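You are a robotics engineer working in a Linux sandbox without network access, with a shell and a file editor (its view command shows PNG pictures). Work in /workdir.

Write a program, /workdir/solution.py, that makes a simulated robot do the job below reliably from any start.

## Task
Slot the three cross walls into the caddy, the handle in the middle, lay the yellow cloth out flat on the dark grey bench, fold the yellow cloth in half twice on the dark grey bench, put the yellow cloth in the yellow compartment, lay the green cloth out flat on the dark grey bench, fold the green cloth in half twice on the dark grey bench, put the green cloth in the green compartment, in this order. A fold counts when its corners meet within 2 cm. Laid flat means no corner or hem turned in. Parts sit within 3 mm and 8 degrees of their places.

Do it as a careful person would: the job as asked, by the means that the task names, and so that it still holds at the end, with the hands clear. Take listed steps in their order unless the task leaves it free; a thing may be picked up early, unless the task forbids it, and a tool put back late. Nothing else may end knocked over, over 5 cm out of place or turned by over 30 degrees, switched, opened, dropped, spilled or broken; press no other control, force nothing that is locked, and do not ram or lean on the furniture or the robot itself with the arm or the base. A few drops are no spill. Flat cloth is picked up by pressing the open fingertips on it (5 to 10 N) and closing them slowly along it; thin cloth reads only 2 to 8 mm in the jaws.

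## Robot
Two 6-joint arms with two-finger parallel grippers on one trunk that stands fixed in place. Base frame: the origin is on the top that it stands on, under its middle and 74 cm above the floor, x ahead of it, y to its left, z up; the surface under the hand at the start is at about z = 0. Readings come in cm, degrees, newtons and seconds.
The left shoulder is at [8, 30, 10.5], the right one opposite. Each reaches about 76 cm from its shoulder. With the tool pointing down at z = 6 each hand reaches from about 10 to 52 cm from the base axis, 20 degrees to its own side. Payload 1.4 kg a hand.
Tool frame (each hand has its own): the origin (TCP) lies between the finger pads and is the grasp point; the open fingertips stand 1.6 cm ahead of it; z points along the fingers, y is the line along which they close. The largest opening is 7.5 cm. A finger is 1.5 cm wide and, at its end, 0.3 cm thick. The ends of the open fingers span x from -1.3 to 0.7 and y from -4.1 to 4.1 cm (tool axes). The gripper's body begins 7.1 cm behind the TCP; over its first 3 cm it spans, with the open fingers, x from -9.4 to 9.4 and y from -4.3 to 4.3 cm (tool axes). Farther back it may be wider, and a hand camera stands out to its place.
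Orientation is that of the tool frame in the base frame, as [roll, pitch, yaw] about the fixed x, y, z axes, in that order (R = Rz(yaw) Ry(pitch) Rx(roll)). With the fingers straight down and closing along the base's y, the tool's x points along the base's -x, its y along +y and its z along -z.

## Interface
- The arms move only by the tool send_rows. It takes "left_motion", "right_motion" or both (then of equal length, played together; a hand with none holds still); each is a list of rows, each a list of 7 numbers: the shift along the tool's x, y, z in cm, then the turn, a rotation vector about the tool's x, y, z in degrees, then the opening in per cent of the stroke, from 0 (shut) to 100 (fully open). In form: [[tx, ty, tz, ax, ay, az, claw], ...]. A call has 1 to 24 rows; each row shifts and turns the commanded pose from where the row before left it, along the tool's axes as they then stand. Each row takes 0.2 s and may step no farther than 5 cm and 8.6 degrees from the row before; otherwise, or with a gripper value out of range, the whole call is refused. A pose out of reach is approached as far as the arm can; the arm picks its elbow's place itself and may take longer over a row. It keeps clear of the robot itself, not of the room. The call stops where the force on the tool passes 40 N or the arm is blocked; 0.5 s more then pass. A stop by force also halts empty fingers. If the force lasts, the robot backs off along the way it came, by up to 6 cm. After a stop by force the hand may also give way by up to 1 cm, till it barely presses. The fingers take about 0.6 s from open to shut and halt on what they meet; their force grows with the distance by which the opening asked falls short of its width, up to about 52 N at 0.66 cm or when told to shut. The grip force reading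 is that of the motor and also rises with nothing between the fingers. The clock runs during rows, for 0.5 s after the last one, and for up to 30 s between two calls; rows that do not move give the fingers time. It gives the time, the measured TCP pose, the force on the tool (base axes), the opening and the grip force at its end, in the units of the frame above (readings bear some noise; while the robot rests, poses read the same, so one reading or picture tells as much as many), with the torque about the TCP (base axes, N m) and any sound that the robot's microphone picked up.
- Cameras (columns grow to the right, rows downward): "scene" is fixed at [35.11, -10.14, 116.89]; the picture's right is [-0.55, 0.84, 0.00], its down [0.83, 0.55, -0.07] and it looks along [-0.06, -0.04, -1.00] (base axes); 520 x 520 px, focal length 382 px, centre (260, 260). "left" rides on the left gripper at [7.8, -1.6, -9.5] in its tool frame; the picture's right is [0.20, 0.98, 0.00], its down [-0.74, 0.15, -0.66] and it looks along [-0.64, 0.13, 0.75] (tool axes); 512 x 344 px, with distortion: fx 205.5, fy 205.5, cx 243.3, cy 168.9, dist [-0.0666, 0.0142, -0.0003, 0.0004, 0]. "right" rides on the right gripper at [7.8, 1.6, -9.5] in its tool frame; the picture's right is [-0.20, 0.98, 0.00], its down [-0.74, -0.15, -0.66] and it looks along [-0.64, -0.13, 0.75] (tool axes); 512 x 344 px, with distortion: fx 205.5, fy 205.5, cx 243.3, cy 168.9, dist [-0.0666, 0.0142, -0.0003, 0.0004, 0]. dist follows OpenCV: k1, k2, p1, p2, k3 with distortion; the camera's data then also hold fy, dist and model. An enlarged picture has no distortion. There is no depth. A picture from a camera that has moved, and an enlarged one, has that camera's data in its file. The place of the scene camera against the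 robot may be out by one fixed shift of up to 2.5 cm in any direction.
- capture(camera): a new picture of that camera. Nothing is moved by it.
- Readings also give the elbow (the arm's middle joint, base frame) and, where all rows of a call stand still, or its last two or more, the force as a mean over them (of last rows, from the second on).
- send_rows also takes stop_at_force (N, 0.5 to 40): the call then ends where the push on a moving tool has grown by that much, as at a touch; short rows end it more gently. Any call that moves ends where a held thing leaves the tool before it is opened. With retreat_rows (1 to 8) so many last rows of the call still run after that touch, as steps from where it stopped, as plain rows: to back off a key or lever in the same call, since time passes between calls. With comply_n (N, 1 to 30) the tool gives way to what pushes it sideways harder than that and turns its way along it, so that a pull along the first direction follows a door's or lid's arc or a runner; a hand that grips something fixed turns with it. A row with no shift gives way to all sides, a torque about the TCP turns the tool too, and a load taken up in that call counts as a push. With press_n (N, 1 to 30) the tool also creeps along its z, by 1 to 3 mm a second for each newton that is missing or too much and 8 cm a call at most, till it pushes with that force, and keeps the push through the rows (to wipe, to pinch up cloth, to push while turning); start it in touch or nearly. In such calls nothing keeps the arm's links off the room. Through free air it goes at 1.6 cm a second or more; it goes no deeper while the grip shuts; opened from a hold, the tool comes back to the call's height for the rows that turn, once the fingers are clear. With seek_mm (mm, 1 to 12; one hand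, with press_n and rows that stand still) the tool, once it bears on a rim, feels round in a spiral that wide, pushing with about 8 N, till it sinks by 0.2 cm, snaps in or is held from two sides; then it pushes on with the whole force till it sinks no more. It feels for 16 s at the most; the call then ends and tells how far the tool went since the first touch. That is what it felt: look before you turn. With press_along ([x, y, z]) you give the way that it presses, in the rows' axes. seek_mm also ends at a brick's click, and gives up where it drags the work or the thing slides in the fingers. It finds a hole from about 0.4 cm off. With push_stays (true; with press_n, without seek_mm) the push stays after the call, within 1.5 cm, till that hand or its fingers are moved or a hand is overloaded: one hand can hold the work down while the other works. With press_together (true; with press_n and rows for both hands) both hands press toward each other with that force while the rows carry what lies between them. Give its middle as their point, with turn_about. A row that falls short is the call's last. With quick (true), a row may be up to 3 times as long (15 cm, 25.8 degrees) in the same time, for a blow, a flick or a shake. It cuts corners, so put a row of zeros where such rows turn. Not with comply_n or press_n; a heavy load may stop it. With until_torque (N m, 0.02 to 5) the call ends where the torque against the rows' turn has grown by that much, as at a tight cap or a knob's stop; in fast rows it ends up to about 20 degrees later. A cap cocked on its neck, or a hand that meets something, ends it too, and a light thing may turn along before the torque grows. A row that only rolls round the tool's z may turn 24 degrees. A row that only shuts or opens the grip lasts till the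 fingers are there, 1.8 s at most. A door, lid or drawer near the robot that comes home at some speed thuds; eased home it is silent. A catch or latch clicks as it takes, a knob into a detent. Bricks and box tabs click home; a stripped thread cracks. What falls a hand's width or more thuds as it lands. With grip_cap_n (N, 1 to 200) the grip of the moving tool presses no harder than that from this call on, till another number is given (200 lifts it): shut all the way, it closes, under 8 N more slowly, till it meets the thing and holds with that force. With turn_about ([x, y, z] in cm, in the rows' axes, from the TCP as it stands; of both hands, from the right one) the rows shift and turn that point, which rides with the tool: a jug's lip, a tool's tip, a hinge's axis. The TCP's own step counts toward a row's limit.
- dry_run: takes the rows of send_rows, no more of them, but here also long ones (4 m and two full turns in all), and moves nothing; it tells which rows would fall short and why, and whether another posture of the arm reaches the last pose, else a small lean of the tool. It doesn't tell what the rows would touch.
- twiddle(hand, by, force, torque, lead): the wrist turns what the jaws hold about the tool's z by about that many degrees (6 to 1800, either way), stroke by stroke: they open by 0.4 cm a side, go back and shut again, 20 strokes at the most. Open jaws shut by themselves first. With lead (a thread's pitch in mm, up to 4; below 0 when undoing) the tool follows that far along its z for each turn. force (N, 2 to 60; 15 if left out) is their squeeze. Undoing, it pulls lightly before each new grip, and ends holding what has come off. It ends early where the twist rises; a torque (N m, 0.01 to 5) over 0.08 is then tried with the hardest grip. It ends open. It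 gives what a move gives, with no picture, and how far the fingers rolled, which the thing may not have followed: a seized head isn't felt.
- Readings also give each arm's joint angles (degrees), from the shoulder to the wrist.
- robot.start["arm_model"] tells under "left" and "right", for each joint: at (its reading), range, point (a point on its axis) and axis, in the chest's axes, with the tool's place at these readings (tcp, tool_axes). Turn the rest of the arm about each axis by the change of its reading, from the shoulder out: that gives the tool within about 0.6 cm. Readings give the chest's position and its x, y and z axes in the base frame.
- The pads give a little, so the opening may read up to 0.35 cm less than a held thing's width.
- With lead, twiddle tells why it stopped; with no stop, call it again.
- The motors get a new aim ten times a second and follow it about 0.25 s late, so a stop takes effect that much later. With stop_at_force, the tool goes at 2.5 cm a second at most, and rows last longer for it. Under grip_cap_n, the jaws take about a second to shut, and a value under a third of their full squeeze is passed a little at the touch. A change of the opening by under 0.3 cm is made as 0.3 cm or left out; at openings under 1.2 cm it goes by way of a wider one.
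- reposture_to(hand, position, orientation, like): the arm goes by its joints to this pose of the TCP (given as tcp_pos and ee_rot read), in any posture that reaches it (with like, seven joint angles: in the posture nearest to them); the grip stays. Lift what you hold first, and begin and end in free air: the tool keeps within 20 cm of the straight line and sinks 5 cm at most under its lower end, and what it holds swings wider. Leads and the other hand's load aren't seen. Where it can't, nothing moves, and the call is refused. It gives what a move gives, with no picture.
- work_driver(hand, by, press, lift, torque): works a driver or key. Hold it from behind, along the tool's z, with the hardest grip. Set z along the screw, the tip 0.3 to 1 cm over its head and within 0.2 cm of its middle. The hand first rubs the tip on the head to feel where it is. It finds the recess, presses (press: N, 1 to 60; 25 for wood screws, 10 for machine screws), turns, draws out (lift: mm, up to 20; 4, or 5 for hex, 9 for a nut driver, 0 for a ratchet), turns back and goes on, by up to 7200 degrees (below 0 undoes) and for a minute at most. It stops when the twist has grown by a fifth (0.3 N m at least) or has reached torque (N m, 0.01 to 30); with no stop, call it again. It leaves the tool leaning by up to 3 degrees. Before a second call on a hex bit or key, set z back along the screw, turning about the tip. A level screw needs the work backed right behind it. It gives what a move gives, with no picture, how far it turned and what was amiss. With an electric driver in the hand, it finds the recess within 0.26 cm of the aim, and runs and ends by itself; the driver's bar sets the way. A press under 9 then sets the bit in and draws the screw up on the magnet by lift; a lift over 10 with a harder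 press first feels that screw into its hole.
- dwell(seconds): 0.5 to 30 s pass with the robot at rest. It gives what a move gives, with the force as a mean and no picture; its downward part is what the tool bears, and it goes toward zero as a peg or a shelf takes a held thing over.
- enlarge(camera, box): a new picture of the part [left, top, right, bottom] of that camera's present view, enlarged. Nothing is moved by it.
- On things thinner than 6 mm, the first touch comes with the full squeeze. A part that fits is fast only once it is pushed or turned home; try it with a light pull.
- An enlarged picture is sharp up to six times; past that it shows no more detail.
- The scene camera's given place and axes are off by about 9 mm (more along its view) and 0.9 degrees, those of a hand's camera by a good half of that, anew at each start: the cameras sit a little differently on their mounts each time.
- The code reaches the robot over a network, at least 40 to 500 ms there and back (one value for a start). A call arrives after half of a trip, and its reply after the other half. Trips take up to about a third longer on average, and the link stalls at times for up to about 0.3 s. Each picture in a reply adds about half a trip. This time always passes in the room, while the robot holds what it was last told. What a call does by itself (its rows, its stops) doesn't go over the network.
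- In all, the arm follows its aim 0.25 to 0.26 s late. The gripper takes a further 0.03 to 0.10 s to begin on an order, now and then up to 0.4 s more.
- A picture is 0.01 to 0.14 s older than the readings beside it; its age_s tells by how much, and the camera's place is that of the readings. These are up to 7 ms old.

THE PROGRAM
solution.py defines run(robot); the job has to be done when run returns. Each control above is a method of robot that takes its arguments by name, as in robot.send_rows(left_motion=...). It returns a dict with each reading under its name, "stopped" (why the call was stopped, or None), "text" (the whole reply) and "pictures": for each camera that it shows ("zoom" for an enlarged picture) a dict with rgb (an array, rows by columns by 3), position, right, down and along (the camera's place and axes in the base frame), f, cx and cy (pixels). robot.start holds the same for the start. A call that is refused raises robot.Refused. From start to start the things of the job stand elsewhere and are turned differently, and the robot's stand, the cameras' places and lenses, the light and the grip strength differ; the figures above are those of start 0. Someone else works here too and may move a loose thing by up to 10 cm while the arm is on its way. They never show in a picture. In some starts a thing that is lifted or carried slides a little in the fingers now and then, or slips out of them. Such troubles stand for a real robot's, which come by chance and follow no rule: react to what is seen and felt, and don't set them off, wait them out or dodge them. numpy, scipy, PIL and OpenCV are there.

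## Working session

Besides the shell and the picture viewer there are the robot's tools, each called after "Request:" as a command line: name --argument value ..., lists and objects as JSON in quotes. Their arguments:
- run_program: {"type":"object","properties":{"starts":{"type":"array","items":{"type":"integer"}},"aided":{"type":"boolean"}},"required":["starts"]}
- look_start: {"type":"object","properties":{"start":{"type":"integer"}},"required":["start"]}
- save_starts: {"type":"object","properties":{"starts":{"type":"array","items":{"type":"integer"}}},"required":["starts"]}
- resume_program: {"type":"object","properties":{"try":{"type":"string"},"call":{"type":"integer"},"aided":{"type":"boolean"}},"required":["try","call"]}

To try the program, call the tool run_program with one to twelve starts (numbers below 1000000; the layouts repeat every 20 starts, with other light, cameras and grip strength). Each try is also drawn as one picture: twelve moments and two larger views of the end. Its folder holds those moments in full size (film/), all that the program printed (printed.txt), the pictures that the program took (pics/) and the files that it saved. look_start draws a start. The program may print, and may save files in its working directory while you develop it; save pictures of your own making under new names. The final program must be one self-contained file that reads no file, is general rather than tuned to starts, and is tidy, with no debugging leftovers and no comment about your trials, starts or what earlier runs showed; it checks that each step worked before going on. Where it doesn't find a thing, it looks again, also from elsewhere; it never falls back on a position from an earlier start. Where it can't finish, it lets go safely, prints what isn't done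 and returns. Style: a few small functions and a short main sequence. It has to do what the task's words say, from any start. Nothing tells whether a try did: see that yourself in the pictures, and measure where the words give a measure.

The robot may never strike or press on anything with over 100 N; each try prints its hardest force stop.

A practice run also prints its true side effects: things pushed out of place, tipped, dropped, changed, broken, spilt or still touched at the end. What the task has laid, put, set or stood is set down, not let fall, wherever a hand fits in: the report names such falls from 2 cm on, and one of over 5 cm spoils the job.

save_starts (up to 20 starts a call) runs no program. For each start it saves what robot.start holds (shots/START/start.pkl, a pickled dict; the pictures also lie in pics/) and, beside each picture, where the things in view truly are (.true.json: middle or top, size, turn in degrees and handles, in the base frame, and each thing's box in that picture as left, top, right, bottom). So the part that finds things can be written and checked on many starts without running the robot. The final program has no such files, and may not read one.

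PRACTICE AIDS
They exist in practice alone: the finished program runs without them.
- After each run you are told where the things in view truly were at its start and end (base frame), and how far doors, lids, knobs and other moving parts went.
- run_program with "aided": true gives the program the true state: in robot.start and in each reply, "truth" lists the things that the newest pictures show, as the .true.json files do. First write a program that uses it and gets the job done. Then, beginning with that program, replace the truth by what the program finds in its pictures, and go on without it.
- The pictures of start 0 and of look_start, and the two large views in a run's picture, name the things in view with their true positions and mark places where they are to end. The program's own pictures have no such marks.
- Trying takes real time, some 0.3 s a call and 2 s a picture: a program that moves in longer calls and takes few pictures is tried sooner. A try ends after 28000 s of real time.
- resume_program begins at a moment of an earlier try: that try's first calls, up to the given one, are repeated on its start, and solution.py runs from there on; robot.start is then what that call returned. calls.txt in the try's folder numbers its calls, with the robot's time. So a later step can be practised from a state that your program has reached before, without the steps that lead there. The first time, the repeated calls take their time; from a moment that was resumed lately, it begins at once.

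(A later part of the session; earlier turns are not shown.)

```bash
cd /workdir; cat src/h_cloth.py
```

```text
# ---------------------------------------------------------------- seeing the cloths

SIDE, CELL = 28.2, .2
DIAGONALS = np.array([[1, 1, 0], [-1, 1, 0], [-1, -1, 0], [1, -1, 0.]])


class Patch(Placed):
    """A cloth's outline, with the rectangle round it, whose x lies within 45 degrees of `toward`."""

    def __init__(self, grid, mask, toward):
        points = self.points = grid[mask] * [1, 1, 0]
        self.area, self.depths = len(points) * CELL ** 2, CELL * ndimage.distance_transform_edt(mask)[mask]
        middle, _, angle = cv2.minAreaRect(np.float32(points[:, :2]))
        self.angle = toward + wrap(angle - toward, 90)
        self.origin, self.axes = at(middle), turn(self.angle * UP)
        local = (points - self.origin) @ self.axes
        self.size = np.ptp(local, axis=0)[:2] + CELL
        reach = local @ DIAGONALS.T
        self.corners = np.array([points[r > r.max() - CELL].mean(0) for r in reach.T]) + CELL / 2 * DIAGONALS @ self.axes.T

    @property
    def sides(self):
        return np.linalg.norm(self.corners - np.roll(self.corners, 1, 0), axis=1)

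    def filled(self, tip, radius):
        """The share of a disc round this point that the cloth covers: a quarter at a corner."""
        return (np.linalg.norm(self.points - tip, axis=1) < radius).sum() * CELL ** 2 / (np.pi * radius ** 2)

    def lies_flat(self, slack=1.):
        """Whether the outline lacks no more than `slack` of a side, and none of its corners is cut off."""
        return (self.area > (SIDE - .6 * slack) ** 2 and self.sides.min() > SIDE - slack
                and max(self.filled(corner, 2.5) for corner in self.corners) < .38)

    def neighbours(self):
        """The two neighbouring tips that look most like corners of the cloth, the left one first as seen from its middle."""
        hull, found = cv2.approxPolyDP(cv2.convexHull(np.float32(self.points[:, :2])), .8, True)[:, 0], []
        for left, right in itertools.permutations(map(at, hull), 2):
            outward, span = unit(np.cross(left - right, UP)), dist(left, right)
            beyond = ((self.points - left) @ outward > 0).mean()
            blunt = sum(max(self.filled(tip, 5) - .26, 0) for tip in (left, right))
            found.append((blunt + beyond - .2 * outward[0] * self.area / SIDE ** 2 - min(span, SIDE) / 200
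                          + max(13 - span, span - 30, 0), len(found), left, right))
        return min(found)[2:]


def cloth_patch(cell, view, colour, toward, least=40):
    """The largest patch of this colour on the bench, or None."""
    grid = ground_grid((-25, -102), (62, 2), CELL, .15)
    mask = view.sample(grid, tints(view)[colour]) > .5
    for body in (cell.caddy, cell.rest):
        mask &= ~within((grid - body.origin) @ body.axes, *(body.high.max(0)[:2] + 1.2)).astype(bool)
    labels, _ = ndimage.label(ndimage.binary_opening(mask, iterations=2))
    sizes = np.bincount(labels.ravel(), minlength=2)[1:]
    if sizes.max() * CELL ** 2 < least:
        return None
    return Patch(grid, ndimage.binary_fill_holes(labels == 1 + sizes.argmax()), toward)


def see_cloth(cell, colour, expected, toward=0.):
    """The cloth from above, with the arms out of the way of the place where it is expected."""
    for _ in range(4):
        aside = expected[1] < -42
        cell.stand_aside(*((35, -5, 36) if aside else ()))
        view = cell.overhead(None if aside else expected + 24 * DIAGONALS)
        patch = cloth_patch(cell, view, colour, toward) or cloth_patch(cell, cell.overhead(), colour, toward)
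        if patch is None:
            expected = at([30, -85 - expected[1]])
        elif (patch.origin[1] < -42) == aside and (aside or dist(patch.origin, expected) < 9):
            note(f'  see {colour} at {patch.origin[:2]} {patch.angle:.1f} size {patch.size} area {patch.area:.0f} sides {patch.sides} fill {A(*[patch.filled(c, 2.5) for c in patch.corners])} {true_cloth(cell, colour, patch)}')  # dev
            keep_patch(view, patch)  # dev
            return patch
        else:
            expected = patch.origin
    raise Trouble(f'the {colour} cloth was not found')


def sight_hem(cell, view, colour, corner, outward, inward, inset, doubt=2.5):
    """The point of the hem at `inset` from this corner, as a hand's picture shows it; as expected where it is hidden."""
    expected = corner + inset * inward
    grid = ground_grid(np.minimum(corner, expected) - doubt - 1, np.maximum(corner, expected) + doubt + 1, .1, .2)
    labels, _ = ndimage.label(ndimage.binary_opening(view.sample(grid, tints(view)[colour]) > .5))
    points = grid[labels == 1 + np.argmax(np.bincount(labels.ravel(), minlength=2)[1:])] * [1, 1, 0]
    if len(points) < 100:
        raise Lost(f'the {colour} cloth is not where it was')
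    reach = points @ unit(outward - inward)
    tip = points[reach > reach.max() - .15].mean(0)
    band = points[abs((points - tip) @ inward - inset) < .5]
    found = tip + inset * inward + max((band - tip) @ outward, default=9) * outward
    ring = np.array([p + .5 * heading(a) for p in (tip, found) for a in range(0, 360, 45)])
    hidden = any((body.cast(view.origin, ring - view.origin)[0] < 1).any() for body in (cell.caddy, *cell.screens()))
    im = view.rgb.copy(); [cv2.circle(im, tuple(int(x) for x in view.pixels(p + .2 * UP)), 3, (255, 0, 255), 1) for p in (tip, found)]; keep_image(im, 's')  # dev
    note(f'   hem {(found - expected)[:2]} hidden {hidden} held {view.holds(view.pixels(ring)).all()}')  # dev
    if hidden or not view.holds(view.pixels(ring)).all():
        return expected
    return found if dist(tip, corner) < doubt and dist(found, expected) < doubt + inset else expected


# ---------------------------------------------------------------- handling the cloths

PRESS, HELD, GENTLE = 8., .1, 3


def bear(arms, force):
    """Let the hands, which touch the bench, bear straight down with this force."""
    rows = {arm: [] for arm in arms}
    for arm in arms:
        for arm.push in np.linspace(arm.push, force, 5)[1:]:
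            rows[arm] += arm.rows([(*arm.aim, arm.opening)])
    send(rows)


def pin(arm, pose, opening=0., force=6.):
    """Hold cloth down with the fingertips."""
    arm.move(*arm.route(*raised(pose, 2), 9, opening))
    arm.move(pose, step=.7)
    bear([arm], force)


def unpin(arm, *stops):
    bear([arm], 0)
    arm.move((at(arm.pose[0], 6),), *stops, step=2.5)


def press(spots, force=PRESS):
    """Bring open fingertips down on the bench at a pose for each arm, till both fingers of each hand bear."""
    drive({arm: [raised(pose, 1.5)] for arm, pose in spots.items()}, step=2)
    settle(*spots, within=.15, tries=2)
    drive({arm: [pose] for arm, pose in spots.items()}, step=.5)
    for arm in spots: log(arm, 'touch')  # dev
    bear(spots, force)
    rolls, last = dict.fromkeys(spots, 1.2), dict.fromkeys(spots, 0.)
    for _ in range(6):
        plans = {}
        for arm in spots:
            (tip, axes), axis = arm.aim, unit(np.cross(UP, arm.aim[1][:, 1]))
            moment, lack = arm.read('moment') @ axis, force - arm.read('wrist_force')[2]
            log(arm, f'level {moment:.2f} push {arm.push:.1f}')  # dev
            roll = np.sign(moment) * (abs(moment) > .016 * arm.opening and rolls[arm] > .4)
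            rolls[arm] /= 2 if roll * last[arm] < 0 else 1
            if roll or lack > 2.5:
                arm.push = min(arm.push + np.clip(lack / 3, 0, 1.5), force + 5)
                plans[arm], last[arm] = [(tip - .03 * UP, turn(roll * rolls[arm] * axis) @ axes)], roll or last[arm]
        if not plans:
            break
        drive(plans)


def pinch(spots, way, opening, force=PRESS, least=HELD, stack=0.):
    """Gather cloth between pressed fingertips. Along `way` one finger sweeps while the other pins; with none, both sweep.
    Cloth that reads thinner than `least` lacks a layer, and is spread out again."""
    press(spots, force)
    aims = {arm: arm.aim for arm in spots}

    def sweep(*widths, speed=.35, **how):
        for _ in range(3):
            try:
                return drive({arm: [(tip + (opening - max(width, 1)) / 2 * way,
                                     turn(np.degrees(stack / max(width, 2) - stack / opening) * np.cross(way, UP)) @ axes, width)
                                    for width in widths] for arm, (tip, axes) in aims.items()}, step=.5, grip=speed, **how)
            except Slipped:
                for arm in spots:
                    arm.opening = min(arm.opening, arm.width)
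                bear(spots, force)
                widths = widths[-1:]

    sweep(*np.linspace(opening, 1.3, 4)[1:])
    sweep(0, speed=STROKE, grip_cap_n=GENTLE)
    sweep(0)
    for arm in spots: log(arm, 'pinched')  # dev
    held, thickness = {arm: (at(arm.pose[0], tip[2]), axes) for arm, (tip, axes) in spots.items()}, min(arm.width for arm in spots)
    bear(spots, 0)
    if thickness < least or min(arm.width for arm in spots) < HELD:
        tr('missed', spots)  # dev
        bear(spots, PRESS / 2)
        sweep(opening, speed=.7)
        bear(spots, 0)
        raise Lost('the fingers did not get all the layers')
    return held


def take_hems(cell, colour, corners, way, inset, depth, **how):
    """Pinch up `depth` of the hem from which `way` leads into the cloth. Each arm has a corner and tool axes that face in from it."""
    inward, opening = {arm: unit(np.cross(axes[:, 1], UP)) for arm, (_, axes) in corners.items()}, depth + .7

    def over(arm, along, height):
        corner, axes = corners[arm]
        return arm.reaching(corner + along * inward[arm] + height * UP, arm.attitude(corner, axes))

    drive({arm: arm.route(*over(arm, inset - 5, 8), 10, opening) for arm in corners})
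    drive({arm: [over(arm, inset - 1.3, 5.5)] for arm in corners})
    hems = {arm: sight_hem(cell, look(arm), colour, corner, -way, inward[arm], inset) for arm, (corner, _) in corners.items()}
    tr('before')  # dev
    held = pinch({arm: (hems[arm] + (depth - opening / 2) * way + (.05 + .6 * axes[:, 2] @ inward[arm]) * UP, axes)
                  for arm, (_, axes) in corners.items()}, way, opening, **how)
    tr('pinched', corners)  # dev
    return held


def haul(plans, **how):
    """Move hands that hold cloth; layers that settle in the fingers stop the robot, which then goes on."""
    for _ in range(4):
        try:
            drive(plans, **how)
            plans = dict.fromkeys(plans, [])
        except Slipped:
            arm, stops = next(iter(plans.items()))
            nearest = int(np.argmin([np.linalg.norm(stop[0] - arm.aim[0]) for stop in stops]))
            plans = {arm: stops[nearest:] for arm, stops in plans.items()}
        if min(arm.width for arm in plans) < HELD:
            break
        if not any(plans.values()):
            return
    raise Slipped('the cloth is not in the fingers')


def along(spots, way, *steps):
    """Stops for each arm from its pose: so far along `way`, so high, and with the fingertips trailing by so many degrees."""
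    return {arm: [(tip + ahead * way + height * UP, turn(tilt * np.cross(UP, way)) @ axes, *opening)
                  for ahead, height, tilt, *opening in steps] for arm, (tip, axes) in spots.items()}


def iron(hems, way):
    """Sweep a finger of each hand out to a pose on the hem, low enough to unroll it, and press it flat."""
    drive(along(hems, way, (-1.5, 1.5, -5), (.2, 1.5, -5)), step=.7)
    drive(along(hems, way, (.8, .6, -5), (.8, .3, -5)), step=.3)
    bear(hems, PRESS)
    send({arm: [arm.row(inverse(arm.base, *arm.command))] * 5 for arm in hems})
    bear(hems, 0)
    drive(along(hems, way, (.8, 4.5, -5)), step=1.5)


def lay_hems(hems, way, depth, tilt=18):
    """Let go of hems that are held low, `depth` short of their poses, and smooth them out to there."""
    drive(along(hems, way, (1 - depth, 1.8, tilt, 3)), grip=.8)
    iron(hems, way)


def trail(patch, grip, path):
    """How far a cloth turns that is drawn along `path` by the point `grip`, given from its middle."""
    turned = 0.
    for step in np.diff(path, axis=0):
        turned += np.degrees(np.cross(turn(turned * UP) @ grip, step)[2] / (patch.size @ patch.size / 14 + grip @ grip))
    return turned


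def drag(arm, path, by=0.):
    """Draw cloth along the path under shut fingertips, which turn by this angle on the way."""
    yaw = bearing(path.mean(0) - arm.base)
    poses = [arm.reaching(p, arm.attitude(p, tool(yaw + turned))) for p, turned in zip(path, np.linspace(-by / 2, by / 2, len(path)))]
    pin(arm, poses[0], force=4)
    arm.move(*poses[1:], step=1.8)
    unpin(arm)


def slide(cell, patch, goal):
    """Draw the cloth to the goal, by the point that turns it square on the way."""
    way, found = unit(goal - patch.origin), []
    inner = patch.points[patch.depths > min(3, .7 * patch.depths.max())]
    for grip, quarter in itertools.product(np.unique(inner.round(), axis=0) - patch.origin, (-90, 0, 90)):
        by = quarter - wrap(patch.angle, 90)
        path = np.linspace(patch.origin + grip, goal + turn(by * UP) @ grip, 10)
        if abs(by) < 60 and all(19 < dist(p, cell.right.base) < 58 for p in path):
            found.append((abs(trail(patch, grip, path) - by) + abs(by) / 5 - grip @ way + 20 * max(3 - grip @ way, 0), len(found), path, by))
    if not found:
        raise Trouble('the cloth is out of reach')
    note(f' slide {patch.origin} -> {goal} by {min(found)[3]:.0f} cost {min(found)[0]:.0f} path {min(found)[2][[0, -1], :2].ravel()}')  # dev
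    drag(cell.right, *min(found)[2:])


def tug(cell, patch):
    """Draw the slack out of the cloth's shortest side, by its corner that is farther from the arm."""
    side = patch.sides.argmin()
    other, tip = sorted(patch.corners[[side - 1, side]], key=lambda corner: dist(corner, cell.right.base))
    outward = unit(tip - patch.origin)
    note(f' tug {tip}')  # dev
    drag(cell.right, tip - 4 * outward + np.outer([0, 1.6], unit(tip - other) + outward))


def swivel(cell, patch, goal, by):
    """Turn a cloth by this angle and bring it to the goal, under two pressed fingertips."""
    arm = cell.right
    yaw = patch.angle + 90 * round((bearing(patch.origin - arm.base) - by / 2 - patch.angle) / 90)
    arm.move(*arm.route(patch.origin + 3 * UP, tool(yaw), 9, STROKE))
    press({arm: (patch.origin + .1 * UP, tool(yaw))})
    (start, axes), more = arm.aim, by * 1.04
    arm.move((at([(start[0] + goal[0]) / 2, min(start[1], goal[1])], start[2]), turn(.8 * more * UP) @ axes),
             (at(goal, start[2]), turn(more * UP) @ axes), step=1.2, spin=3)
    log(arm, f'swivelled {by:.0f}')  # dev
    unpin(arm)


def bring(cell, colour, patch, goal, angle, slack=2.):
    """Bring a folded cloth to the goal, with its outline's x at this angle; gives its outline there."""
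    for _ in range(5):
        if dist(patch.origin, goal) < slack and abs(patch.angle - angle) < 4 * slack:
            break
        by = np.clip(angle - patch.angle, -110, 110)
        swivel(cell, patch, goal, by)
        patch = see_cloth(cell, colour, goal, patch.angle + by)
    return patch


# ---------------------------------------------------------------- laying flat, folding and putting away


def spread(cell, colour, patch):
    """Take the cloth by two neighbouring corners, draw it taut, lift it till it hangs and lay it down trailing."""
    arms, (left, right) = cell.arms, patch.neighbours()
    angle, place = bearing(np.cross(left - right, UP)), at([cell.right.base[0] + 37, cell.caddy.origin[1] - 29])
    note(f' spread {left} {right} angle {angle:.0f}'); DEV['F'] = (place, 0); keep_patch(DEV['view'], patch, [left, right])  # dev
    if abs(angle) > 15 or dist((left + right) / 2, place) > 5:
        by = np.clip(-angle, -100, 100)
        return swivel(cell, patch, place - turn(-angle * UP) @ ((left + right) / 2 - patch.origin), by)

    def line(x, span, lean):
        return {arm: (place + [x, arm.side * span / 2, 0], tool(-90 * arm.side, lean + 5 * arm.side)) for arm in arms}

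    corners = {arm: (corner, tool(angle - 90 * arm.side, 30 + 5 * arm.side)) for arm, corner in zip(arms, (left, right))}
    held = take_hems(cell, colour, corners, -heading(angle), 2.2, 3.4 if patch.area > .55 * SIDE ** 2 else 5.2)
    haul(along(held, -X, (0, 4, 0)), step=1.4)
    for span in np.arange(min(dist(*[tip for tip, _ in held.values()]), SIDE - 4) - 1, SIDE - 1, 1.5):
        haul(along(line(-2, span, 30), -X, (0, 8, 0)), step=1.4)
        taut = dist(*[arm.pose[0] for arm in arms])
        note(f'   span {span:.1f} taut {taut:.1f} w {[a.width for a in arms]}')  # dev
        if taut < span - 1:
            break
    haul(along(line(0, taut - .6, 30), -X, (-5, 20, 10), (-9, 30, 18)), step=2)
    tr('hung', arms); keep_image(cell.overhead().rgb, 'h')  # dev
    haul(along(line(3, taut - .6, 25), -X, (-3, 25.5, 18), (2, 23, 18), (13, 12, 15)), step=1.5)
    haul(along(line(-23.5, taut, 10), -X, (-5.3, 2.5, 12), (-3.3, 1.5, 12)), step=1.)
    lay_hems(line(-23.5, taut, 10), -X, 3.3, 12)
    drive(along(line(-23.5, taut + 6, 10), -X, (-10, 11, 0)), step=2.5)


def work_place(cell):
    """Where the cloths are folded: beside the caddy, in reach of both hands."""
    return at([cell.right.base[0] + 26.5, cell.caddy.origin[1] - 17.5 - SIDE / 2])


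def lay_flat(cell, colour):
    """Bring the cloth, flat and square, to the work place."""
    goal, expected, tugs = work_place(cell), at([25, -62]), 0
    for _ in range(14):
        patch = see_cloth(cell, colour, expected)
        expected = goal if patch.origin[0] > goal[0] - 6 or patch.origin[1] > -36 else at([goal[0], patch.origin[1] + 4])
        try:
            if dist(patch.origin, goal) > (6 if patch.lies_flat(2) else 11):
                slide(cell, patch, expected)
            elif patch.area > .8 * SIDE ** 2 and not patch.lies_flat(1.7) and tugs < 3:
                tugs += 1
                tug(cell, patch)
            elif not patch.lies_flat(2.3):
                tugs = 0
                spread(cell, colour, patch)
            elif dist(patch.origin, goal) > 2 or abs(patch.angle) > 7:
                swivel(cell, patch, goal, -patch.angle)
            else:
                return patch
        except (Lost, Stopped) as trouble:
            note('RETRY lay_flat', repr(trouble))  # dev
            cell.let_go()
    raise Trouble(f'the {colour} cloth could not be laid flat')


def fold_once(cell, colour, patch):
    """Pinch up the cloth's middle line at both ends, lift it till the halves hang together, and lay them down."""
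    arms, way, opening = cell.arms, patch.axes[:, 0], 5.
    inward = {arm: -arm.side * patch.axes[:, 1] for arm in arms}
    sides = dict(zip(arms, (patch.corners[[1, 0]], patch.corners[[2, 3]])))
    spots = {arm: (sides[arm].mean(0), tool(patch.angle - 90, lean)) for arm, lean in zip(arms, (20, 8))}

    def ends(arm, corners):
        view = look(arm)
        return [sight_hem(cell, view, colour, corner, end * way, inward[arm], .3) for corner, end in zip(corners, (-1, 1))]

    drive({arm: arm.route(*raised(spot, 9), 10, opening) for arm, spot in spots.items()})
    for arm in arms:
        spots[arm] = np.mean(ends(arm, sides[arm]), 0) + 1.7 * inward[arm] + .1 * UP, spots[arm][1]
    DEV['F'] = (patch.origin, patch.angle + 180); tr('before')  # dev
    held = {arm: (tip - .3 * inward[arm], axes) for arm, (tip, axes) in pinch(spots, 0 * way, opening).items()}
    tr('pinched', arms[:1])  # dev
    hang = (SIDE - opening) / 2
    haul(along(held, way, (0, 4, 0), (0, 8, 0), (-3, hang + 1.5, 0), (-12, hang + 3, 5)), step=1.4)
    tr('hung', arms[:1])  # dev
    haul(along(held, way, (-10, hang + .8, 10), (-5.5, hang - .8, 16), (-1.5, hang - 3, 20), (3.5, 3, 20), (5.5, .8, 20)), step=1.2)
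    drive(along(held, way, (6.7, 1.2, 20, 3)), grip=.8)
    drive(along({arm: (tip - inward[arm], axes) for arm, (tip, axes) in held.items()}, way, (6.4, 7, 10), (0, 10, 5)), step=2)
    strip = see_cloth(cell, colour, patch.origin, patch.angle + 180)
    tr('done')  # dev
    return strip


def take_end(cell, colour, strip, inset):
    """Pinch up the strip's right end near its two corners, while the left hand pins the other end."""
    way, inward = -strip.axes[:, 1], -strip.axes[:, 0]
    pin(cell.left, (strip.corners[3] + 2.5 * inward - 2 * way + .1 * UP, tool(bearing(-way), 20)))
    try:
        return take_hems(cell, colour, {cell.right: (strip.corners[0], tool(bearing(inward), 5))}, way, inset, PAR['depth'],
                         force=11, least=.26, stack=.15)[cell.right]
    finally:
        unpin(cell.left)
        cell.stand_aside(right=None)


def fold_twice(cell, colour, patch):
    """Carry the strip's right end over and lay it on the left end, corners on corners."""
    arm, inset, short = cell.right, 4., 3.1
    for attempt in itertools.count():
        patch = bring(cell, colour, patch, work_place(cell), 180, 4)
        DEV['F'] = (patch.origin, patch.angle + 90)  # dev
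        try:
            start, axes = take_end(cell, colour, patch, inset)
            break
        except Lost:
            note('RETRY twice')  # dev
            if attempt == 3:
                raise
            patch = see_cloth(cell, colour, work_place(cell), 180)
    way, inward, corner = -patch.axes[:, 1], -patch.axes[:, 0], patch.corners[3]
    run = dist(start, corner + inset * inward) - 4.9
    rise = [(run * (1 - np.cos(np.pi * part)) / 2, .42 * run * np.sin(np.pi * part), 18 * part) for part in (.14, .28, .4, .5)]
    haul(along({arm: (start, axes)}, way, *rise), step=1.4)
    for doubt, steps in zip((6, 2.5, 1.5), (*PATHS[PAR['path']], [(-short, 1.5, 18)])):
        with contextlib.suppress(Lost):
            corner = sight_hem(cell, look(arm), colour, corner, way, inward, .3, doubt) - .3 * inward
        tr(f'sight{doubt}')  # dev
        hem = {arm: (corner + (inset + .25) * inward, axes)}
        haul(along(hem, way, *steps), step=1.2)
    tr('down', [arm])  # dev
    lay_hems(hem, way, short)
    edge = {arm: (corner + 1.5 * inward, axes)}
    drive(along(edge, way, (-7, 4.5, 0), (-7, 1.5, 0)), step=1.5)
    iron(edge, way)
    arm.move((corner - 10 * way + inward + 11 * UP,), step=2.5)
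    packet = see_cloth(cell, colour, patch.origin + 7 * way, bearing(-way))
    tr('done')  # dev
    return packet


PATHS = dict(low=([(-10.8, 6.5, 18), (-8.3, 4, 18)], [(-5, 2.5, 18), (-3.6, 1.8, 18)]),
             mid=([(-10.6, 8.3, 18), (-7.6, 6.2, 18)], [(-5.6, 4, 18), (-3.6, 2.3, 18)]),
             arc=([(-10, 9, 18), (-7, 7.3, 18)], [(-5, 5.3, 18), (-3.6, 2.8, 18)]))


def blade(yaw, lean):
    """Tool axes with the fingers leaning toward `yaw`, one above the other."""
    return tool(yaw, lean) @ turn(-90 * UP)


def scoop(cell, patch, depth):
    """Push the cloth, fold first, onto the left hand's lower finger, and grip all its layers."""
    left, right, wide, gap = *cell.arms, 3.2, 1.7
    way, fold, axes = patch.axes[:, 0], patch.corners[[0, 3]].mean(0), blade(patch.angle + 180, 55)

    def jaws(height, opening):
        return fold + gap * way + height * UP - (opening / 2 + .3) * axes[:, 1], axes, opening

    left.move(*left.route(*jaws(1.5, wide)[:2], 14, wide))
    settle(left, tries=2)
    left.move(jaws(0, wide), step=.4)
    bear([left], 3); log(left, 'down'); tr('before')  # dev
    pin(right, (fold - 5 * way + .3 * UP, tool(patch.angle, 15)), STROKE, 5)
    right.move((right.aim[0] + (gap + depth) * way,), step=.5); log(right, 'pushed'); tr('under', [left])  # dev
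    unpin(right, (fold - 12 * way + 12 * UP,))
    bear([left], 0)
    left.move(jaws(.3, 0), (), grip=1)
    log(left, 'gripped'); tr('pinched', [left])  # dev
    if left.width < HELD:
        raise Lost('the fingers did not get the cloth')


def draw_in(cell, middle, yaw):
    """Draw the held cloth over the side of the caddy into the compartment round `middle`."""
    arm, way, end = cell.left, heading(yaw + 90), 5.2
    path = [(middle + ahead * way + height * UP, blade(yaw - 90, lean))
            for ahead, height, lean in ((-19, 11, 40), (-12, 13, 30), (end - 7.5, 10, 30), (end - 3.5, 6.5, 30), (end, 2.6, 30))]
    haul({arm: [raised(arm.aim, 3), *path[:3]]}, step=1.4, spin=4)
    DEV['F'] = (middle, yaw + 90)  # dev
    haul({arm: path[3:]}, step=1.2, spin=4)
    tip, axes = arm.aim
    arm.move((tip - .5 * axes[:, 1], axes, 1.8), (tip - .5 * axes[:, 1] - 6 * axes[:, 2],), grip=.8, step=1)
    arm.move((at(arm.aim[0], 13),), step=2)


def put_in(cell, colour, patch):
    """Turn the cloth's fold toward its compartment and put it in."""
    cell.find_caddy()
    middle, yaw = cell.caddy.point((1 if colour == 'yellow' else -1) * PITCH / 2, 0, 0), wrap(bearing(cell.caddy.axes[:, 0]), 180)
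    place = at([cell.right.base[0] + 24, cell.caddy.origin[1] - 31])
    for attempt in range(3):
        patch = bring(cell, colour, patch, place, yaw + 90)
        DEV['F'] = (patch.origin, patch.angle)  # dev
        try:
            scoop(cell, patch, PAR['depth'] + .7 * attempt)
            draw_in(cell, middle, yaw)
        except (Lost, Stopped) as trouble:
            note('RETRY put_in', repr(trouble))  # dev
            cell.let_go()
        cell.stand_aside()
        keep_image(cell.overhead(cell.caddy.corners()).rgb, 'e'); tr('done')  # dev
        patch = cloth_patch(cell, cell.overhead(place + 26 * DIAGONALS), colour, yaw + 90, 8)
        if patch is None:
            return
        if patch.area < .2 * SIDE ** 2:
            break
    raise Trouble(f'the {colour} cloth did not go into its compartment')
```

```bash
cd /workdir; cat src/d_fit.py src/e_calibrate.py src/f_cell.py
```

```text
# ---------------------------------------------------------------- finding the plywood parts

BENCH, WOOD, LIT_WOOD, CUT, YELLOW, GREEN, HIDDEN = range(7)
COLOURS = np.array([[120, 117, 125], [140, 110, 55], [220, 180, 105], [62, 44, 38], [220, 178, 50], [85, 145, 85], [0, 0, 0.]])
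CONTRAST = np.array([[.25, .25, .25], [1, -1, 0], [.5, .5, -1]]).T
PITCH = 18.8
SEEN = .17  # the share of its edges that a picture must show of a thing


class Body(Placed):
    """A thing made of boxes (x, y and z range, and what its x, y and z faces show)."""

    def __init__(self, boxes):
        self.boxes, (self.origin, self.axes) = boxes, ORIGIN
        spans = np.sort(np.array([box[:3] for box in boxes], float))
        self.low, self.high, self.faces = spans[..., 0], spans[..., 1], np.array([box[3] for box in boxes])

    def point(self, *local):
        return self.origin + self.axes @ np.array(local, float)

    def corners(self):
        return np.array([self.point(*p) for p in itertools.product(*zip(self.low.min(0), self.high.max(0)))])

    def gap(self, point):
        local = (point - self.origin) @ self.axes
        return np.linalg.norm(local - np.clip(local, self.low, self.high), axis=1).min()

    def cast(self, origin, rays):
        """How far each ray goes to this body, and what it meets there."""
        start, rays = (origin - self.origin) @ self.axes, (rays @ self.axes)[:, None] + 1e-9
        a, b = (self.low - start) / rays, (self.high - start) / rays
        near = np.minimum(a, b)
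        depth = np.where((near.max(-1) < np.maximum(a, b).min(-1)) & (near.max(-1) > 0), near.max(-1), np.inf)
        box, each = depth.argmin(1), np.arange(len(depth))
        return depth[each, box], self.faces[box, near[each, box].argmax(-1)]

    def edges(self, step):
        """Points along all box edges, and the edges' directions."""
        points, ways = [], []
        for low, high in zip(self.low, self.high):
            for k in range(3):
                count = int(round((high[k] - low[k]) / step))
                spans = [(low[i], high[i]) if high[i] - low[i] > .05 else (high[i],) for i in range(3)]
                spans[k] = low[k] + (np.arange(count) + .5) / max(count, 1) * (high[k] - low[k])
                grid = np.stack(np.meshgrid(*spans), -1).reshape(-1, 3)
                points.append(grid)
                ways.append(np.tile(np.eye(3)[k], (len(grid), 1)))
        return self.origin + np.concatenate(points) @ self.axes.T, np.concatenate(ways) @ self.axes.T


UPRIGHT = (CUT, WOOD, CUT)
CADDY = Body([((-20.2, 20.2), (-9.2, 9.2), (0, .5), (CUT, WOOD, LIT_WOOD)),
              ((.35, 18.5), (-9.1, 9.1), (.5, .52), (YELLOW,) * 3), ((-18.5, -.35), (-9.1, 9.1), (.5, .52), (GREEN,) * 3)]
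             + [(x, (side * 9.2, side * 9.7), z, UPRIGHT) for side in (-1, 1)
                for x, z in [((-20.2, 20.2), (0, 1.5))] + [((end * a, end * b), (1.5, 4)) for end in (-1, 1)
                                                           for a, b in ((.3, PITCH - .3), (PITCH + .3, 20.2))]])
END_WALL = Body([((-9.1, 9.1), (-.25, .25), (0, 1), UPRIGHT), ((-10.1, 10.1), (-.25, .25), (1, 3.5), UPRIGHT)])
HANDLE_WALL = Body(END_WALL.boxes + [((-3.45, 3.45), (-.25, .25), (5.3, 6.2), (HIDDEN, WOOD, CUT)),
                                     ((-4.2, 4.2), (-.25, .25), (3.5, 4.4), (HIDDEN, WOOD, CUT))]
                   + [((side * 2.6, side * 3.7), (-.25, .25), (4.4, 5.3), (HIDDEN, WOOD, HIDDEN)) for side in (-1, 1)])
REST = Body([((-5.6, 5.6), (-4.3, 4.3), (0, .5), (CUT, CUT, WOOD))]
            + [((side * 4, side * 5.6), (-4.3, 4.3), (.5, 1.5), (WOOD, WOOD, WOOD)) for side in (-1, 1)])
PLACES = {-3.2: END_WALL, 0: HANDLE_WALL, 3.2: END_WALL}


def rest_with(places):
    """The rest with walls standing at these places across it."""
    return Body(REST.boxes + [(x, np.add(y, place), np.add(z, .5), faces)
                              for place in places for x, y, z, faces in PLACES[place].boxes])


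def hand_of(arm):
    """The gripper, as something that hides what is behind it."""
    half = arm.width / 2
    return Body([((back, .9), (side * (half - .1), side * (half + thick)), z, (HIDDEN,) * 3) for side in (-1, 1)
                 for back, thick, z in ((-1.5, .9, (-2, .2)), (-2.2, 1.5, (-4.5, -2)), (-4, 2.6, (-9, -4.5)))]
                + [((-4.5, 1.5), (-5.5, 5.5), (-20, -8.5), (HIDDEN,) * 3)]).placed(*arm.pose)


def outline(view, body, others, step):
    """The edge points of `body` that show: points, pixels, normals in the picture and the change of colour there."""
    points, ways = body.edges(step)
    pixels = view.pixels(points)
    along = view.pixels(points + .05 * ways) - pixels
    normals = along[:, ::-1] * [1, -1] / (np.linalg.norm(along, axis=1, keepdims=True) + 1e-9)
    depth = (points - view.origin) @ view.axes[:, 2]
    keep = view.holds(pixels, 3) & (depth > 2)
    points, pixels, normals, depth = points[keep], pixels[keep], normals[keep], depth[keep]
    seen, near = [], []
    for side in (-.3, .3):
        rays = view.rays(pixels + side * normals)
        ranges, faces = np.array([b.cast(view.origin, rays) for b in (body, *others)]).transpose(1, 0, 2)
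        near.append(ranges.min(0))
        seen.append(np.where(np.isinf(near[-1]), BENCH, faces[ranges.argmin(0), np.arange(len(rays))]).astype(int))
    keep = (seen[0] != seen[1]) & (np.maximum(*seen) < HIDDEN) & (abs(np.minimum(*near) - depth) < .25)
    before, after = COLOURS[seen[0][keep]], COLOURS[seen[1][keep]]
    change = (after - before) @ CONTRAST / (before + after).mean(1, keepdims=True) * 2
    return points[keep], pixels[keep], normals[keep], change


def edge_strength(view, pixels, normals, change, offsets, blur):
    """How well the picture shows each expected edge at each offset along its normal."""
    image = view.rgb.astype(np.float32)
    spots = (pixels[:, None] + offsets[:, None] * normals[:, None]).astype(np.float32)
    profiles = cv2.remap(cv2.GaussianBlur(image, (0, 0), .5), spots[..., 0], spots[..., 1], cv2.INTER_CUBIC,
                         borderMode=cv2.BORDER_REPLICATE)
    spacing = offsets[1] - offsets[0]
    light = ndimage.gaussian_filter1d(profiles.mean(-1), 6 * blur / spacing, axis=1) + 10
    slope = ndimage.gaussian_filter1d(profiles, blur / spacing, axis=1, order=1) @ CONTRAST / (light[..., None] * spacing)
    size = np.linalg.norm(change, axis=1)
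    match = np.einsum('nlk,nk->nl', slope, change / size[:, None])
    match -= .5 * np.sqrt(np.maximum((slope ** 2).sum(-1) - match ** 2, 0))
    return np.tanh(np.maximum(match, 0) * 2.5 * (blur + 1) / size[:, None])


def freedoms(pivot, shifts=(), turns=()):
    """Ways in which a body may be off, one usual error each: rows of (turn in radians, shift of the base's origin)."""
    return np.array([np.r_[0, 0, 0, shift] for shift in shifts]
                    + [np.r_[np.radians(t), np.cross(pivot, np.radians(t))] for t in turns])


def fit(view, body, ways, others=(), step=.6):
    """Move `body` in the given ways till its edges lie on those in the picture; gives it and the share found."""
    rng, amounts, spread = np.random.default_rng(0), np.zeros(len(ways)), np.eye(len(ways))
    for blur in (5, 2.5, 1.2, .8, .8):
        points, pixels, normals, change = outline(view, body, others, step * (2 if blur > 2 else 1))
        if len(points) < 12:
            return body, 0.
        motion = np.cross(ways[:, None, :3], points) + ways[:, None, 3:]
        slopes = ((view.pixels(points + .01 * motion) - pixels) * normals).sum(-1) / .01
        offsets = np.arange(-24, 24.1) * blur / 2
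        strength, each = edge_strength(view, pixels, normals, change, offsets, blur), np.arange(len(points))
        move = np.zeros(len(ways))
        if blur > 1:
            wide = ndimage.gaussian_filter1d(strength, 1.5, axis=1)
            wide[:, [0, -1]] = 0
            spread = np.linalg.inv(np.eye(len(ways)) / 2 + slopes @ slopes.T / len(points) / (6 * blur) ** 2)
            for _ in range(10):
                tries = rng.multivariate_normal(move, spread, 500)
                score = wide[each, np.clip(np.rint(tries @ slopes * 2 / blur) + 24, 0, 48).astype(int)].mean(1)
                elite = tries[np.argsort(-score + .003 * ((tries + amounts) ** 2).sum(1))[:40]]
                move, spread = elite.mean(0), .8 * np.cov(elite.T) + .2 * spread
        for width in (2 * blur, 1.3 * blur, blur):
            pull = strength ** 3 * np.exp(-.5 * ((offsets - (move @ slopes)[:, None]) / (2 * width)) ** 2)
            peak = np.clip(pull.argmax(1), 3, 45)[:, None] + np.arange(-3, 4)
            mass = strength[each[:, None], peak] ** 4 + 1e-12
            found = (mass * offsets[peak]).sum(1) / mass.sum(1)
            weight = np.minimum(strength[each, peak[:, 3]] * 2, 1) ** 2 / (1 + ((found - move @ slopes) / width) ** 2) ** 2
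            information = (slopes * weight) @ slopes.T / (2 * blur ** 2)
            move = np.linalg.solve(information + np.eye(len(ways)), (slopes * weight) @ found / (2 * blur ** 2) - amounts)
        amounts += move
        twist = move @ ways
        rotation, middle = Rotation.from_rotvec(twist[:3]).as_matrix(), points.mean(0)
        body = body.placed(middle + np.cross(twist[:3], middle) + twist[3:] + rotation @ (body.origin - middle),
                           rotation @ body.axes)
    return body, float(weight.mean())


def on_bench(body, shift, turn_by, rise=0., tilt=0.):
    """The ways in which a thing that stands on the bench may seem to be off."""
    return freedoms(body.origin, np.diag([shift, shift, rise]), np.diag([tilt, tilt, turn_by]))


def upright(body):
    return body.placed(at(body.origin), turn(bearing(body.axes[:, 0]) * UP))


def tints(view):
    """How yellow, how green and how brown each pixel is, from 0 to 1."""
    r, g, b = cv2.GaussianBlur(view.rgb.astype(np.float32), (0, 0), .7).transpose(2, 0, 1)
    warm, green = (np.minimum(r, g) - b) / (np.maximum(r, g) + 20), (g - np.maximum(r, b)) / (g + 20)
    return {'yellow': np.clip((warm - .2) / .12, 0, 1) * (r > .92 * g) * (g > .68 * r),
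            'green': np.clip((green - .06) / .08, 0, 1),
            'brown': np.clip(((r - b) / (r + 20) - .1) / .1, 0, 1) * (r > g)}


def ground_grid(low, high, cell, z=0.):
    x, y = np.meshgrid(np.arange(low[0], high[0], cell), np.arange(low[1], high[1], cell), indexing='ij')
    return np.stack([x, y, np.full_like(x, z)], -1)


def within(local, half_x, half_y, middle_x=0.):
    return 1. * (abs(local[..., 0] - middle_x) < half_x) * (abs(local[..., 1]) < half_y)


def best_match(grid, maps, pattern, reach, angles):
    """The place, turn and score at which `pattern` (a weight for each map, from a thing's own x and y) fits best."""
    cell = grid[1, 0, 0] - grid[0, 0, 0]
    reach = round(reach / cell) * cell
    around, found = ground_grid((-reach, -reach), (reach + cell / 2,) * 2, cell), []
    for angle in angles:
        weights = pattern(around @ turn(angle * UP))
        score = sum(cv2.filter2D(np.float32(m), -1, np.float32(w), borderType=cv2.BORDER_CONSTANT) for m, w in zip(maps, weights))
        spot = np.unravel_index(score.argmax(), score.shape)
        found.append((score[spot] / np.maximum(weights, 0).sum(), angle, spot))
    score, angle, spot = max(found)
    return at(grid[spot]), angle, score


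def spot_caddy(view):
    """The caddy's rough place, from its two coloured floors."""
    def pattern(local):
        ring = within(local, 25, 14.5) - within(local, 21.5, 11)
        return [within(local, 9, 9, side * PITCH / 2) - ring for side in (1, -1)]

    grid, tint = ground_grid((-15, -45), (65, 45), 1, .5), tints(view)
    place, angle, score = best_match(grid, [view.sample(grid, tint[c]) for c in ('yellow', 'green')], pattern, 29, range(0, 360, 6))
    return CADDY.placed(place, turn(angle * UP)) if score > .4 else None


def spot_rest(view, caddy, walls):
    """The rest, in which walls stand at these places, or None."""
    def pattern(local):
        def footprint(extra):
            return np.max([within(local, 5.6 + extra, 4.3 + extra)]
                          + [within(local - y * Y, 10.1 + extra, .7 + extra) for y in walls], 0)
        return [footprint(0) - .7 * (footprint(4) - footprint(1.5))]

    grid, tint = ground_grid((-15, -60), (60, 15), .5, 1.5), tints(view)
    cloth = ndimage.binary_dilation(ndimage.binary_opening(view.sample(grid, tint['yellow']) > .5, np.ones((19, 19))), iterations=12)
    brown = view.sample(grid, tint['brown']) * ~cloth * (1 - within((grid - caddy.origin) @ caddy.axes, 21, 10.5))
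    for _ in range(4):
        place, angle, _ = best_match(grid, [brown], pattern, 17, range(-90, 90, 5))
        rest = rest_with(walls).placed(place, turn(angle * UP))
        rest, share = fit(view, rest, on_bench(rest, 1, 5), [caddy])
        if share > SEEN:
            return rest
        brown *= np.linalg.norm(grid - place, axis=-1) > 9
    return None


# ---------------------------------------------------------------- measuring the robot's own errors

FINGER_ENDS = np.array([[.5, -3.95, 0], [.5, 3.95, 0]])
USUAL_ERROR = np.array([.3, .25, .3, 2.2, 2, 2.5, .8, .8, .25, .5, .35, .5, .35, .35, .35])


def finger_apex(image, guess):
    """The pixel of the dark fingertip that stands up near `guess` in a grey picture, or None."""
    scale, reach = 4, 30
    patch = cv2.warpAffine(image, np.c_[scale * np.eye(2), scale * (reach - guess)], (2 * scale * reach,) * 2, flags=cv2.INTER_CUBIC)
    patch = cv2.GaussianBlur(patch, (0, 0), 2)
    dark, light = np.percentile(patch[-60:], 12), np.percentile(patch[:120], 30)
    for _ in range(2):
        labels, count = ndimage.label(patch < (dark + light) / 2)
        rows, columns = np.nonzero(labels == 1 + np.argmax(np.bincount(labels[-1], minlength=count + 2)[1:]))
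        if len(rows) < 500 or rows.min() < 20 or light < 1.2 * dark:
            return None
        top, middle = rows.min(), int(columns[rows < rows.min() + 5].mean())
        light = np.median(patch[top - 16:top - 8, max(middle - 10, 0):middle + 10])
    apex = np.array([columns[rows < top + 5].mean(), top]) / scale + guess - reach
    return apex if dist(apex, guess) < 24 else None


def fingertips(arm, views):
    """The pixels of the open fingertips; blending the pictures evens out what lies behind them."""
    greys = np.float32([view.rgb.max(-1) for view in (arm.eye, *views)])
    found = [[apex for image in (greys.max(0), greys.mean(0), greys[0]) if (apex := finger_apex(image, guess)) is not None]
             for guess in arm.eye.pixels(FINGER_ENDS)]
    if not all(found):
        raise Lost(f'the {arm.name} camera does not show the fingertips')
    return np.array([np.median(apexes, axis=0) for apexes in found])


class Sighting:
    """Where one hand picture shows the caddy."""

    def __init__(self, arm, view, caddy):
        self.arm, self.view, view = arm, view, mounted(arm, view)
        body, self.share = fit(view, caddy, freedoms(view.origin, 1.8 * np.eye(3), 3 * np.eye(3)), [hand_of(arm)])
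        self.seen = carried(body.pose, view.pose, ORIGIN)

    def misfit(self, caddy):
        """How far the picture is from what the arm's errors and the caddy's place predict, in usual errors."""
        pose = self.arm.true(reading_of(self.arm, self.view))
        tip, axes = carried(pose, carried(self.seen, ORIGIN, mounted(self.arm, self.view).pose), caddy.pose)
        return np.r_[(tip - pose[0]) / .15, turn_of(axes @ pose[1].T) / .3] * (self.share > .25)


def solve_errors(arms, sightings, caddy):
    """Set the arms' errors to those that explain the sightings best; gives the caddy and each sighting's misfit."""
    tips = {arm: fingertips(arm, [s.view for s in sightings if s.arm is arm]) for arm in arms}

    def apply(x):
        for arm, error in zip(arms, x[3:].reshape(len(arms), -1)):
            arm.error = error * USUAL_ERROR
        return caddy.placed(caddy.origin + at(x), turn(x[2] * UP) @ caddy.axes)

    def misfits(x):
        body = apply(x)
        off = np.concatenate([s.misfit(body) for s in sightings]
                             + [np.ravel(true_eye(arm).pixels(FINGER_ENDS) - tips[arm]) / .4 for arm in arms])
        return np.r_[off / (1 + (off / 2) ** 2) ** .25, x[:3] / 5, x[3:]]

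    caddy = apply(optimize.least_squares(misfits, np.zeros(3 + 15 * len(arms)), ftol=1e-4).x)
    return caddy, [abs(s.misfit(caddy)).max() if s.share > .25 else np.inf for s in sightings]


class Cell:
    """The robot and what it knows of the things on the bench."""

    def __init__(self, robot):
        self.robot = robot
        self.arms = self.left, self.right = Arm(robot, 'left'), Arm(robot, 'right')
        self.scene = self.given = View(robot.start['pictures']['scene'])
        self.caddy = self.rest = self.watched = None  # watched: the caddy as the left camera sees it
        self.waiting, self.slotted = list(PLACES), []  # the walls in the rest and in the caddy

    def overhead(self, points=None):
        """A new picture from the scene camera, enlarged round the points."""
        view = capture(self.robot, 'scene') if points is None else enlarge(self.robot, 'scene', self.scene, points)
        return view.carried(self.given.pose, self.scene.pose)

    def stand_aside(self, right=-85., left=-5., radius=25.):
        """Draw the hands in toward these bearings from their bases: together, or else one after the other."""
        poses = {arm: arm.reaching(at(arm.base + radius * heading(angle), 14), (5, 0, 0))
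                 for arm, angle in zip(self.arms, (left, right)) if angle is not None}
        try:
            drive({arm: arm.route(*pose, 13) for arm, pose in poses.items()})
        except Stopped:
            for arm, pose in poses.items():
                arm.move(*arm.route(*pose, 13))

    def slot(self, index, flip=0):
        """The wall for a slot (-1, 0 or 1) at its place."""
        wall = END_WALL if index else HANDLE_WALL
        return wall.placed(self.caddy.point(index * PITCH, 0, .5), self.caddy.axes @ turn((90 + flip) * UP))

    def screens(self):
        """What may hide a thing from a camera."""
        return [hand_of(arm) for arm in self.arms] + [self.slot(index) for index in self.slotted]

    def locate(self, view, body, others=(), shift=1., turn_by=2.5):
        """The thing on the bench where this picture shows it."""
        found, share = fit(view, body, on_bench(body, shift, turn_by, .25, .4), [*self.screens(), *others])
        note(f'   locate share {share:.2f} moved {found.origin - body.origin} {turn_of(found.axes @ body.axes.T)}')  # dev
        keep(view, [found], self.screens() + list(others))  # dev
        if share < SEEN:
            raise Lost('a part is not where it was')
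        return found

    def search(self, what, spot):
        """What `spot` finds in a scene picture, with the arms out of the way here or there."""
        for right, left in ((-65, -5), (-100, 30), (10, -5)):
            self.stand_aside(right, left)
            found = spot(self.overhead())
            if found is not None:
                return found
        raise Trouble(f'{what} was not found')

    def find_caddy(self):
        rough = self.search('the caddy', spot_caddy)
        self.caddy = upright(self.locate(self.overhead(rough.corners()), rough, turn_by=4))

    def find_rest(self):
        self.rest = self.search('the wall rest', lambda view: spot_rest(view, self.caddy, self.waiting))

    def persist(self, step, *what):
        """Do a step; if it fails, lift the hands, look anew where things are and try again."""
        for _ in range(2):
            try:
                return step(self, *what)
            except (Trouble, self.robot.Refused) as trouble:
                note('RETRY', step.__name__, repr(trouble))  # dev
                self.lift_hands()
                self.find_caddy()
                self.find_rest()
        return step(self, *what)

    def let_go(self):
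        """Set down what the hands still hold, open them and lift them."""
        for arm in self.arms:
            arm.anchor()
            if arm.opening == 0 and arm.width > HELD:
                with contextlib.suppress(Trouble):
                    arm.move((at(arm.aim[0], 1.5),), step=1, stop_at_force=10)
            with contextlib.suppress(Trouble):
                arm.move((None, None, max(arm.opening, 3)), grip=1)
        self.lift_hands()

    def lift_hands(self):
        for arm in self.arms:
            arm.anchor()
            with contextlib.suppress(Trouble):
                arm.move((at(arm.aim[0], max(arm.aim[0][2], 12)),), step=1.5)


def survey(cell):
    """Measure, on the caddy, how far the arms and the cameras are off."""
    for attempt in range(3):
        rough = (attempt == 0 and spot_caddy(cell.scene)) or cell.search('the caddy', spot_caddy)
        rough, _ = fit(cell.overhead() if attempt else cell.scene, rough, on_bench(rough, 1.5, 3, 2, .6))
        seen, share = fit(cell.overhead(rough.corners()), rough, on_bench(rough, .4, 1, 1.5, .6))
        sightings = []
        for toward, lean in ((115, 15), (80, 40), (40, 10)):
            drive({arm: arm.route(*viewpoint(arm, seen.edges(6)[0], lambda way: -abs(wrap(bearing(way) + arm.side * toward)) / 60,
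                                             [lean]), 13) for arm in cell.arms})
            sightings += [Sighting(arm, capture(cell.robot, arm.name), upright(seen)) for arm in cell.arms]
        cell.caddy, misfits = solve_errors(cell.arms, sightings, upright(seen))
        note(f'survey share {share:.2f} {A(*[s.share for s in sightings])} misfits {A(*misfits)} caddy {cell.caddy.origin} {turn_of(cell.caddy.axes)[2]:.2f}')  # dev
        for arm in cell.arms:
            arm.aim = arm.pose
            note(f'   {arm.name} {arm.error}')  # dev
        if share > SEEN and sorted(misfits)[-2] < 4:
            cell.scene = cell.scene.carried(seen.pose, cell.caddy.pose)
            return
    raise Trouble('the cameras do not agree on the caddy')
```

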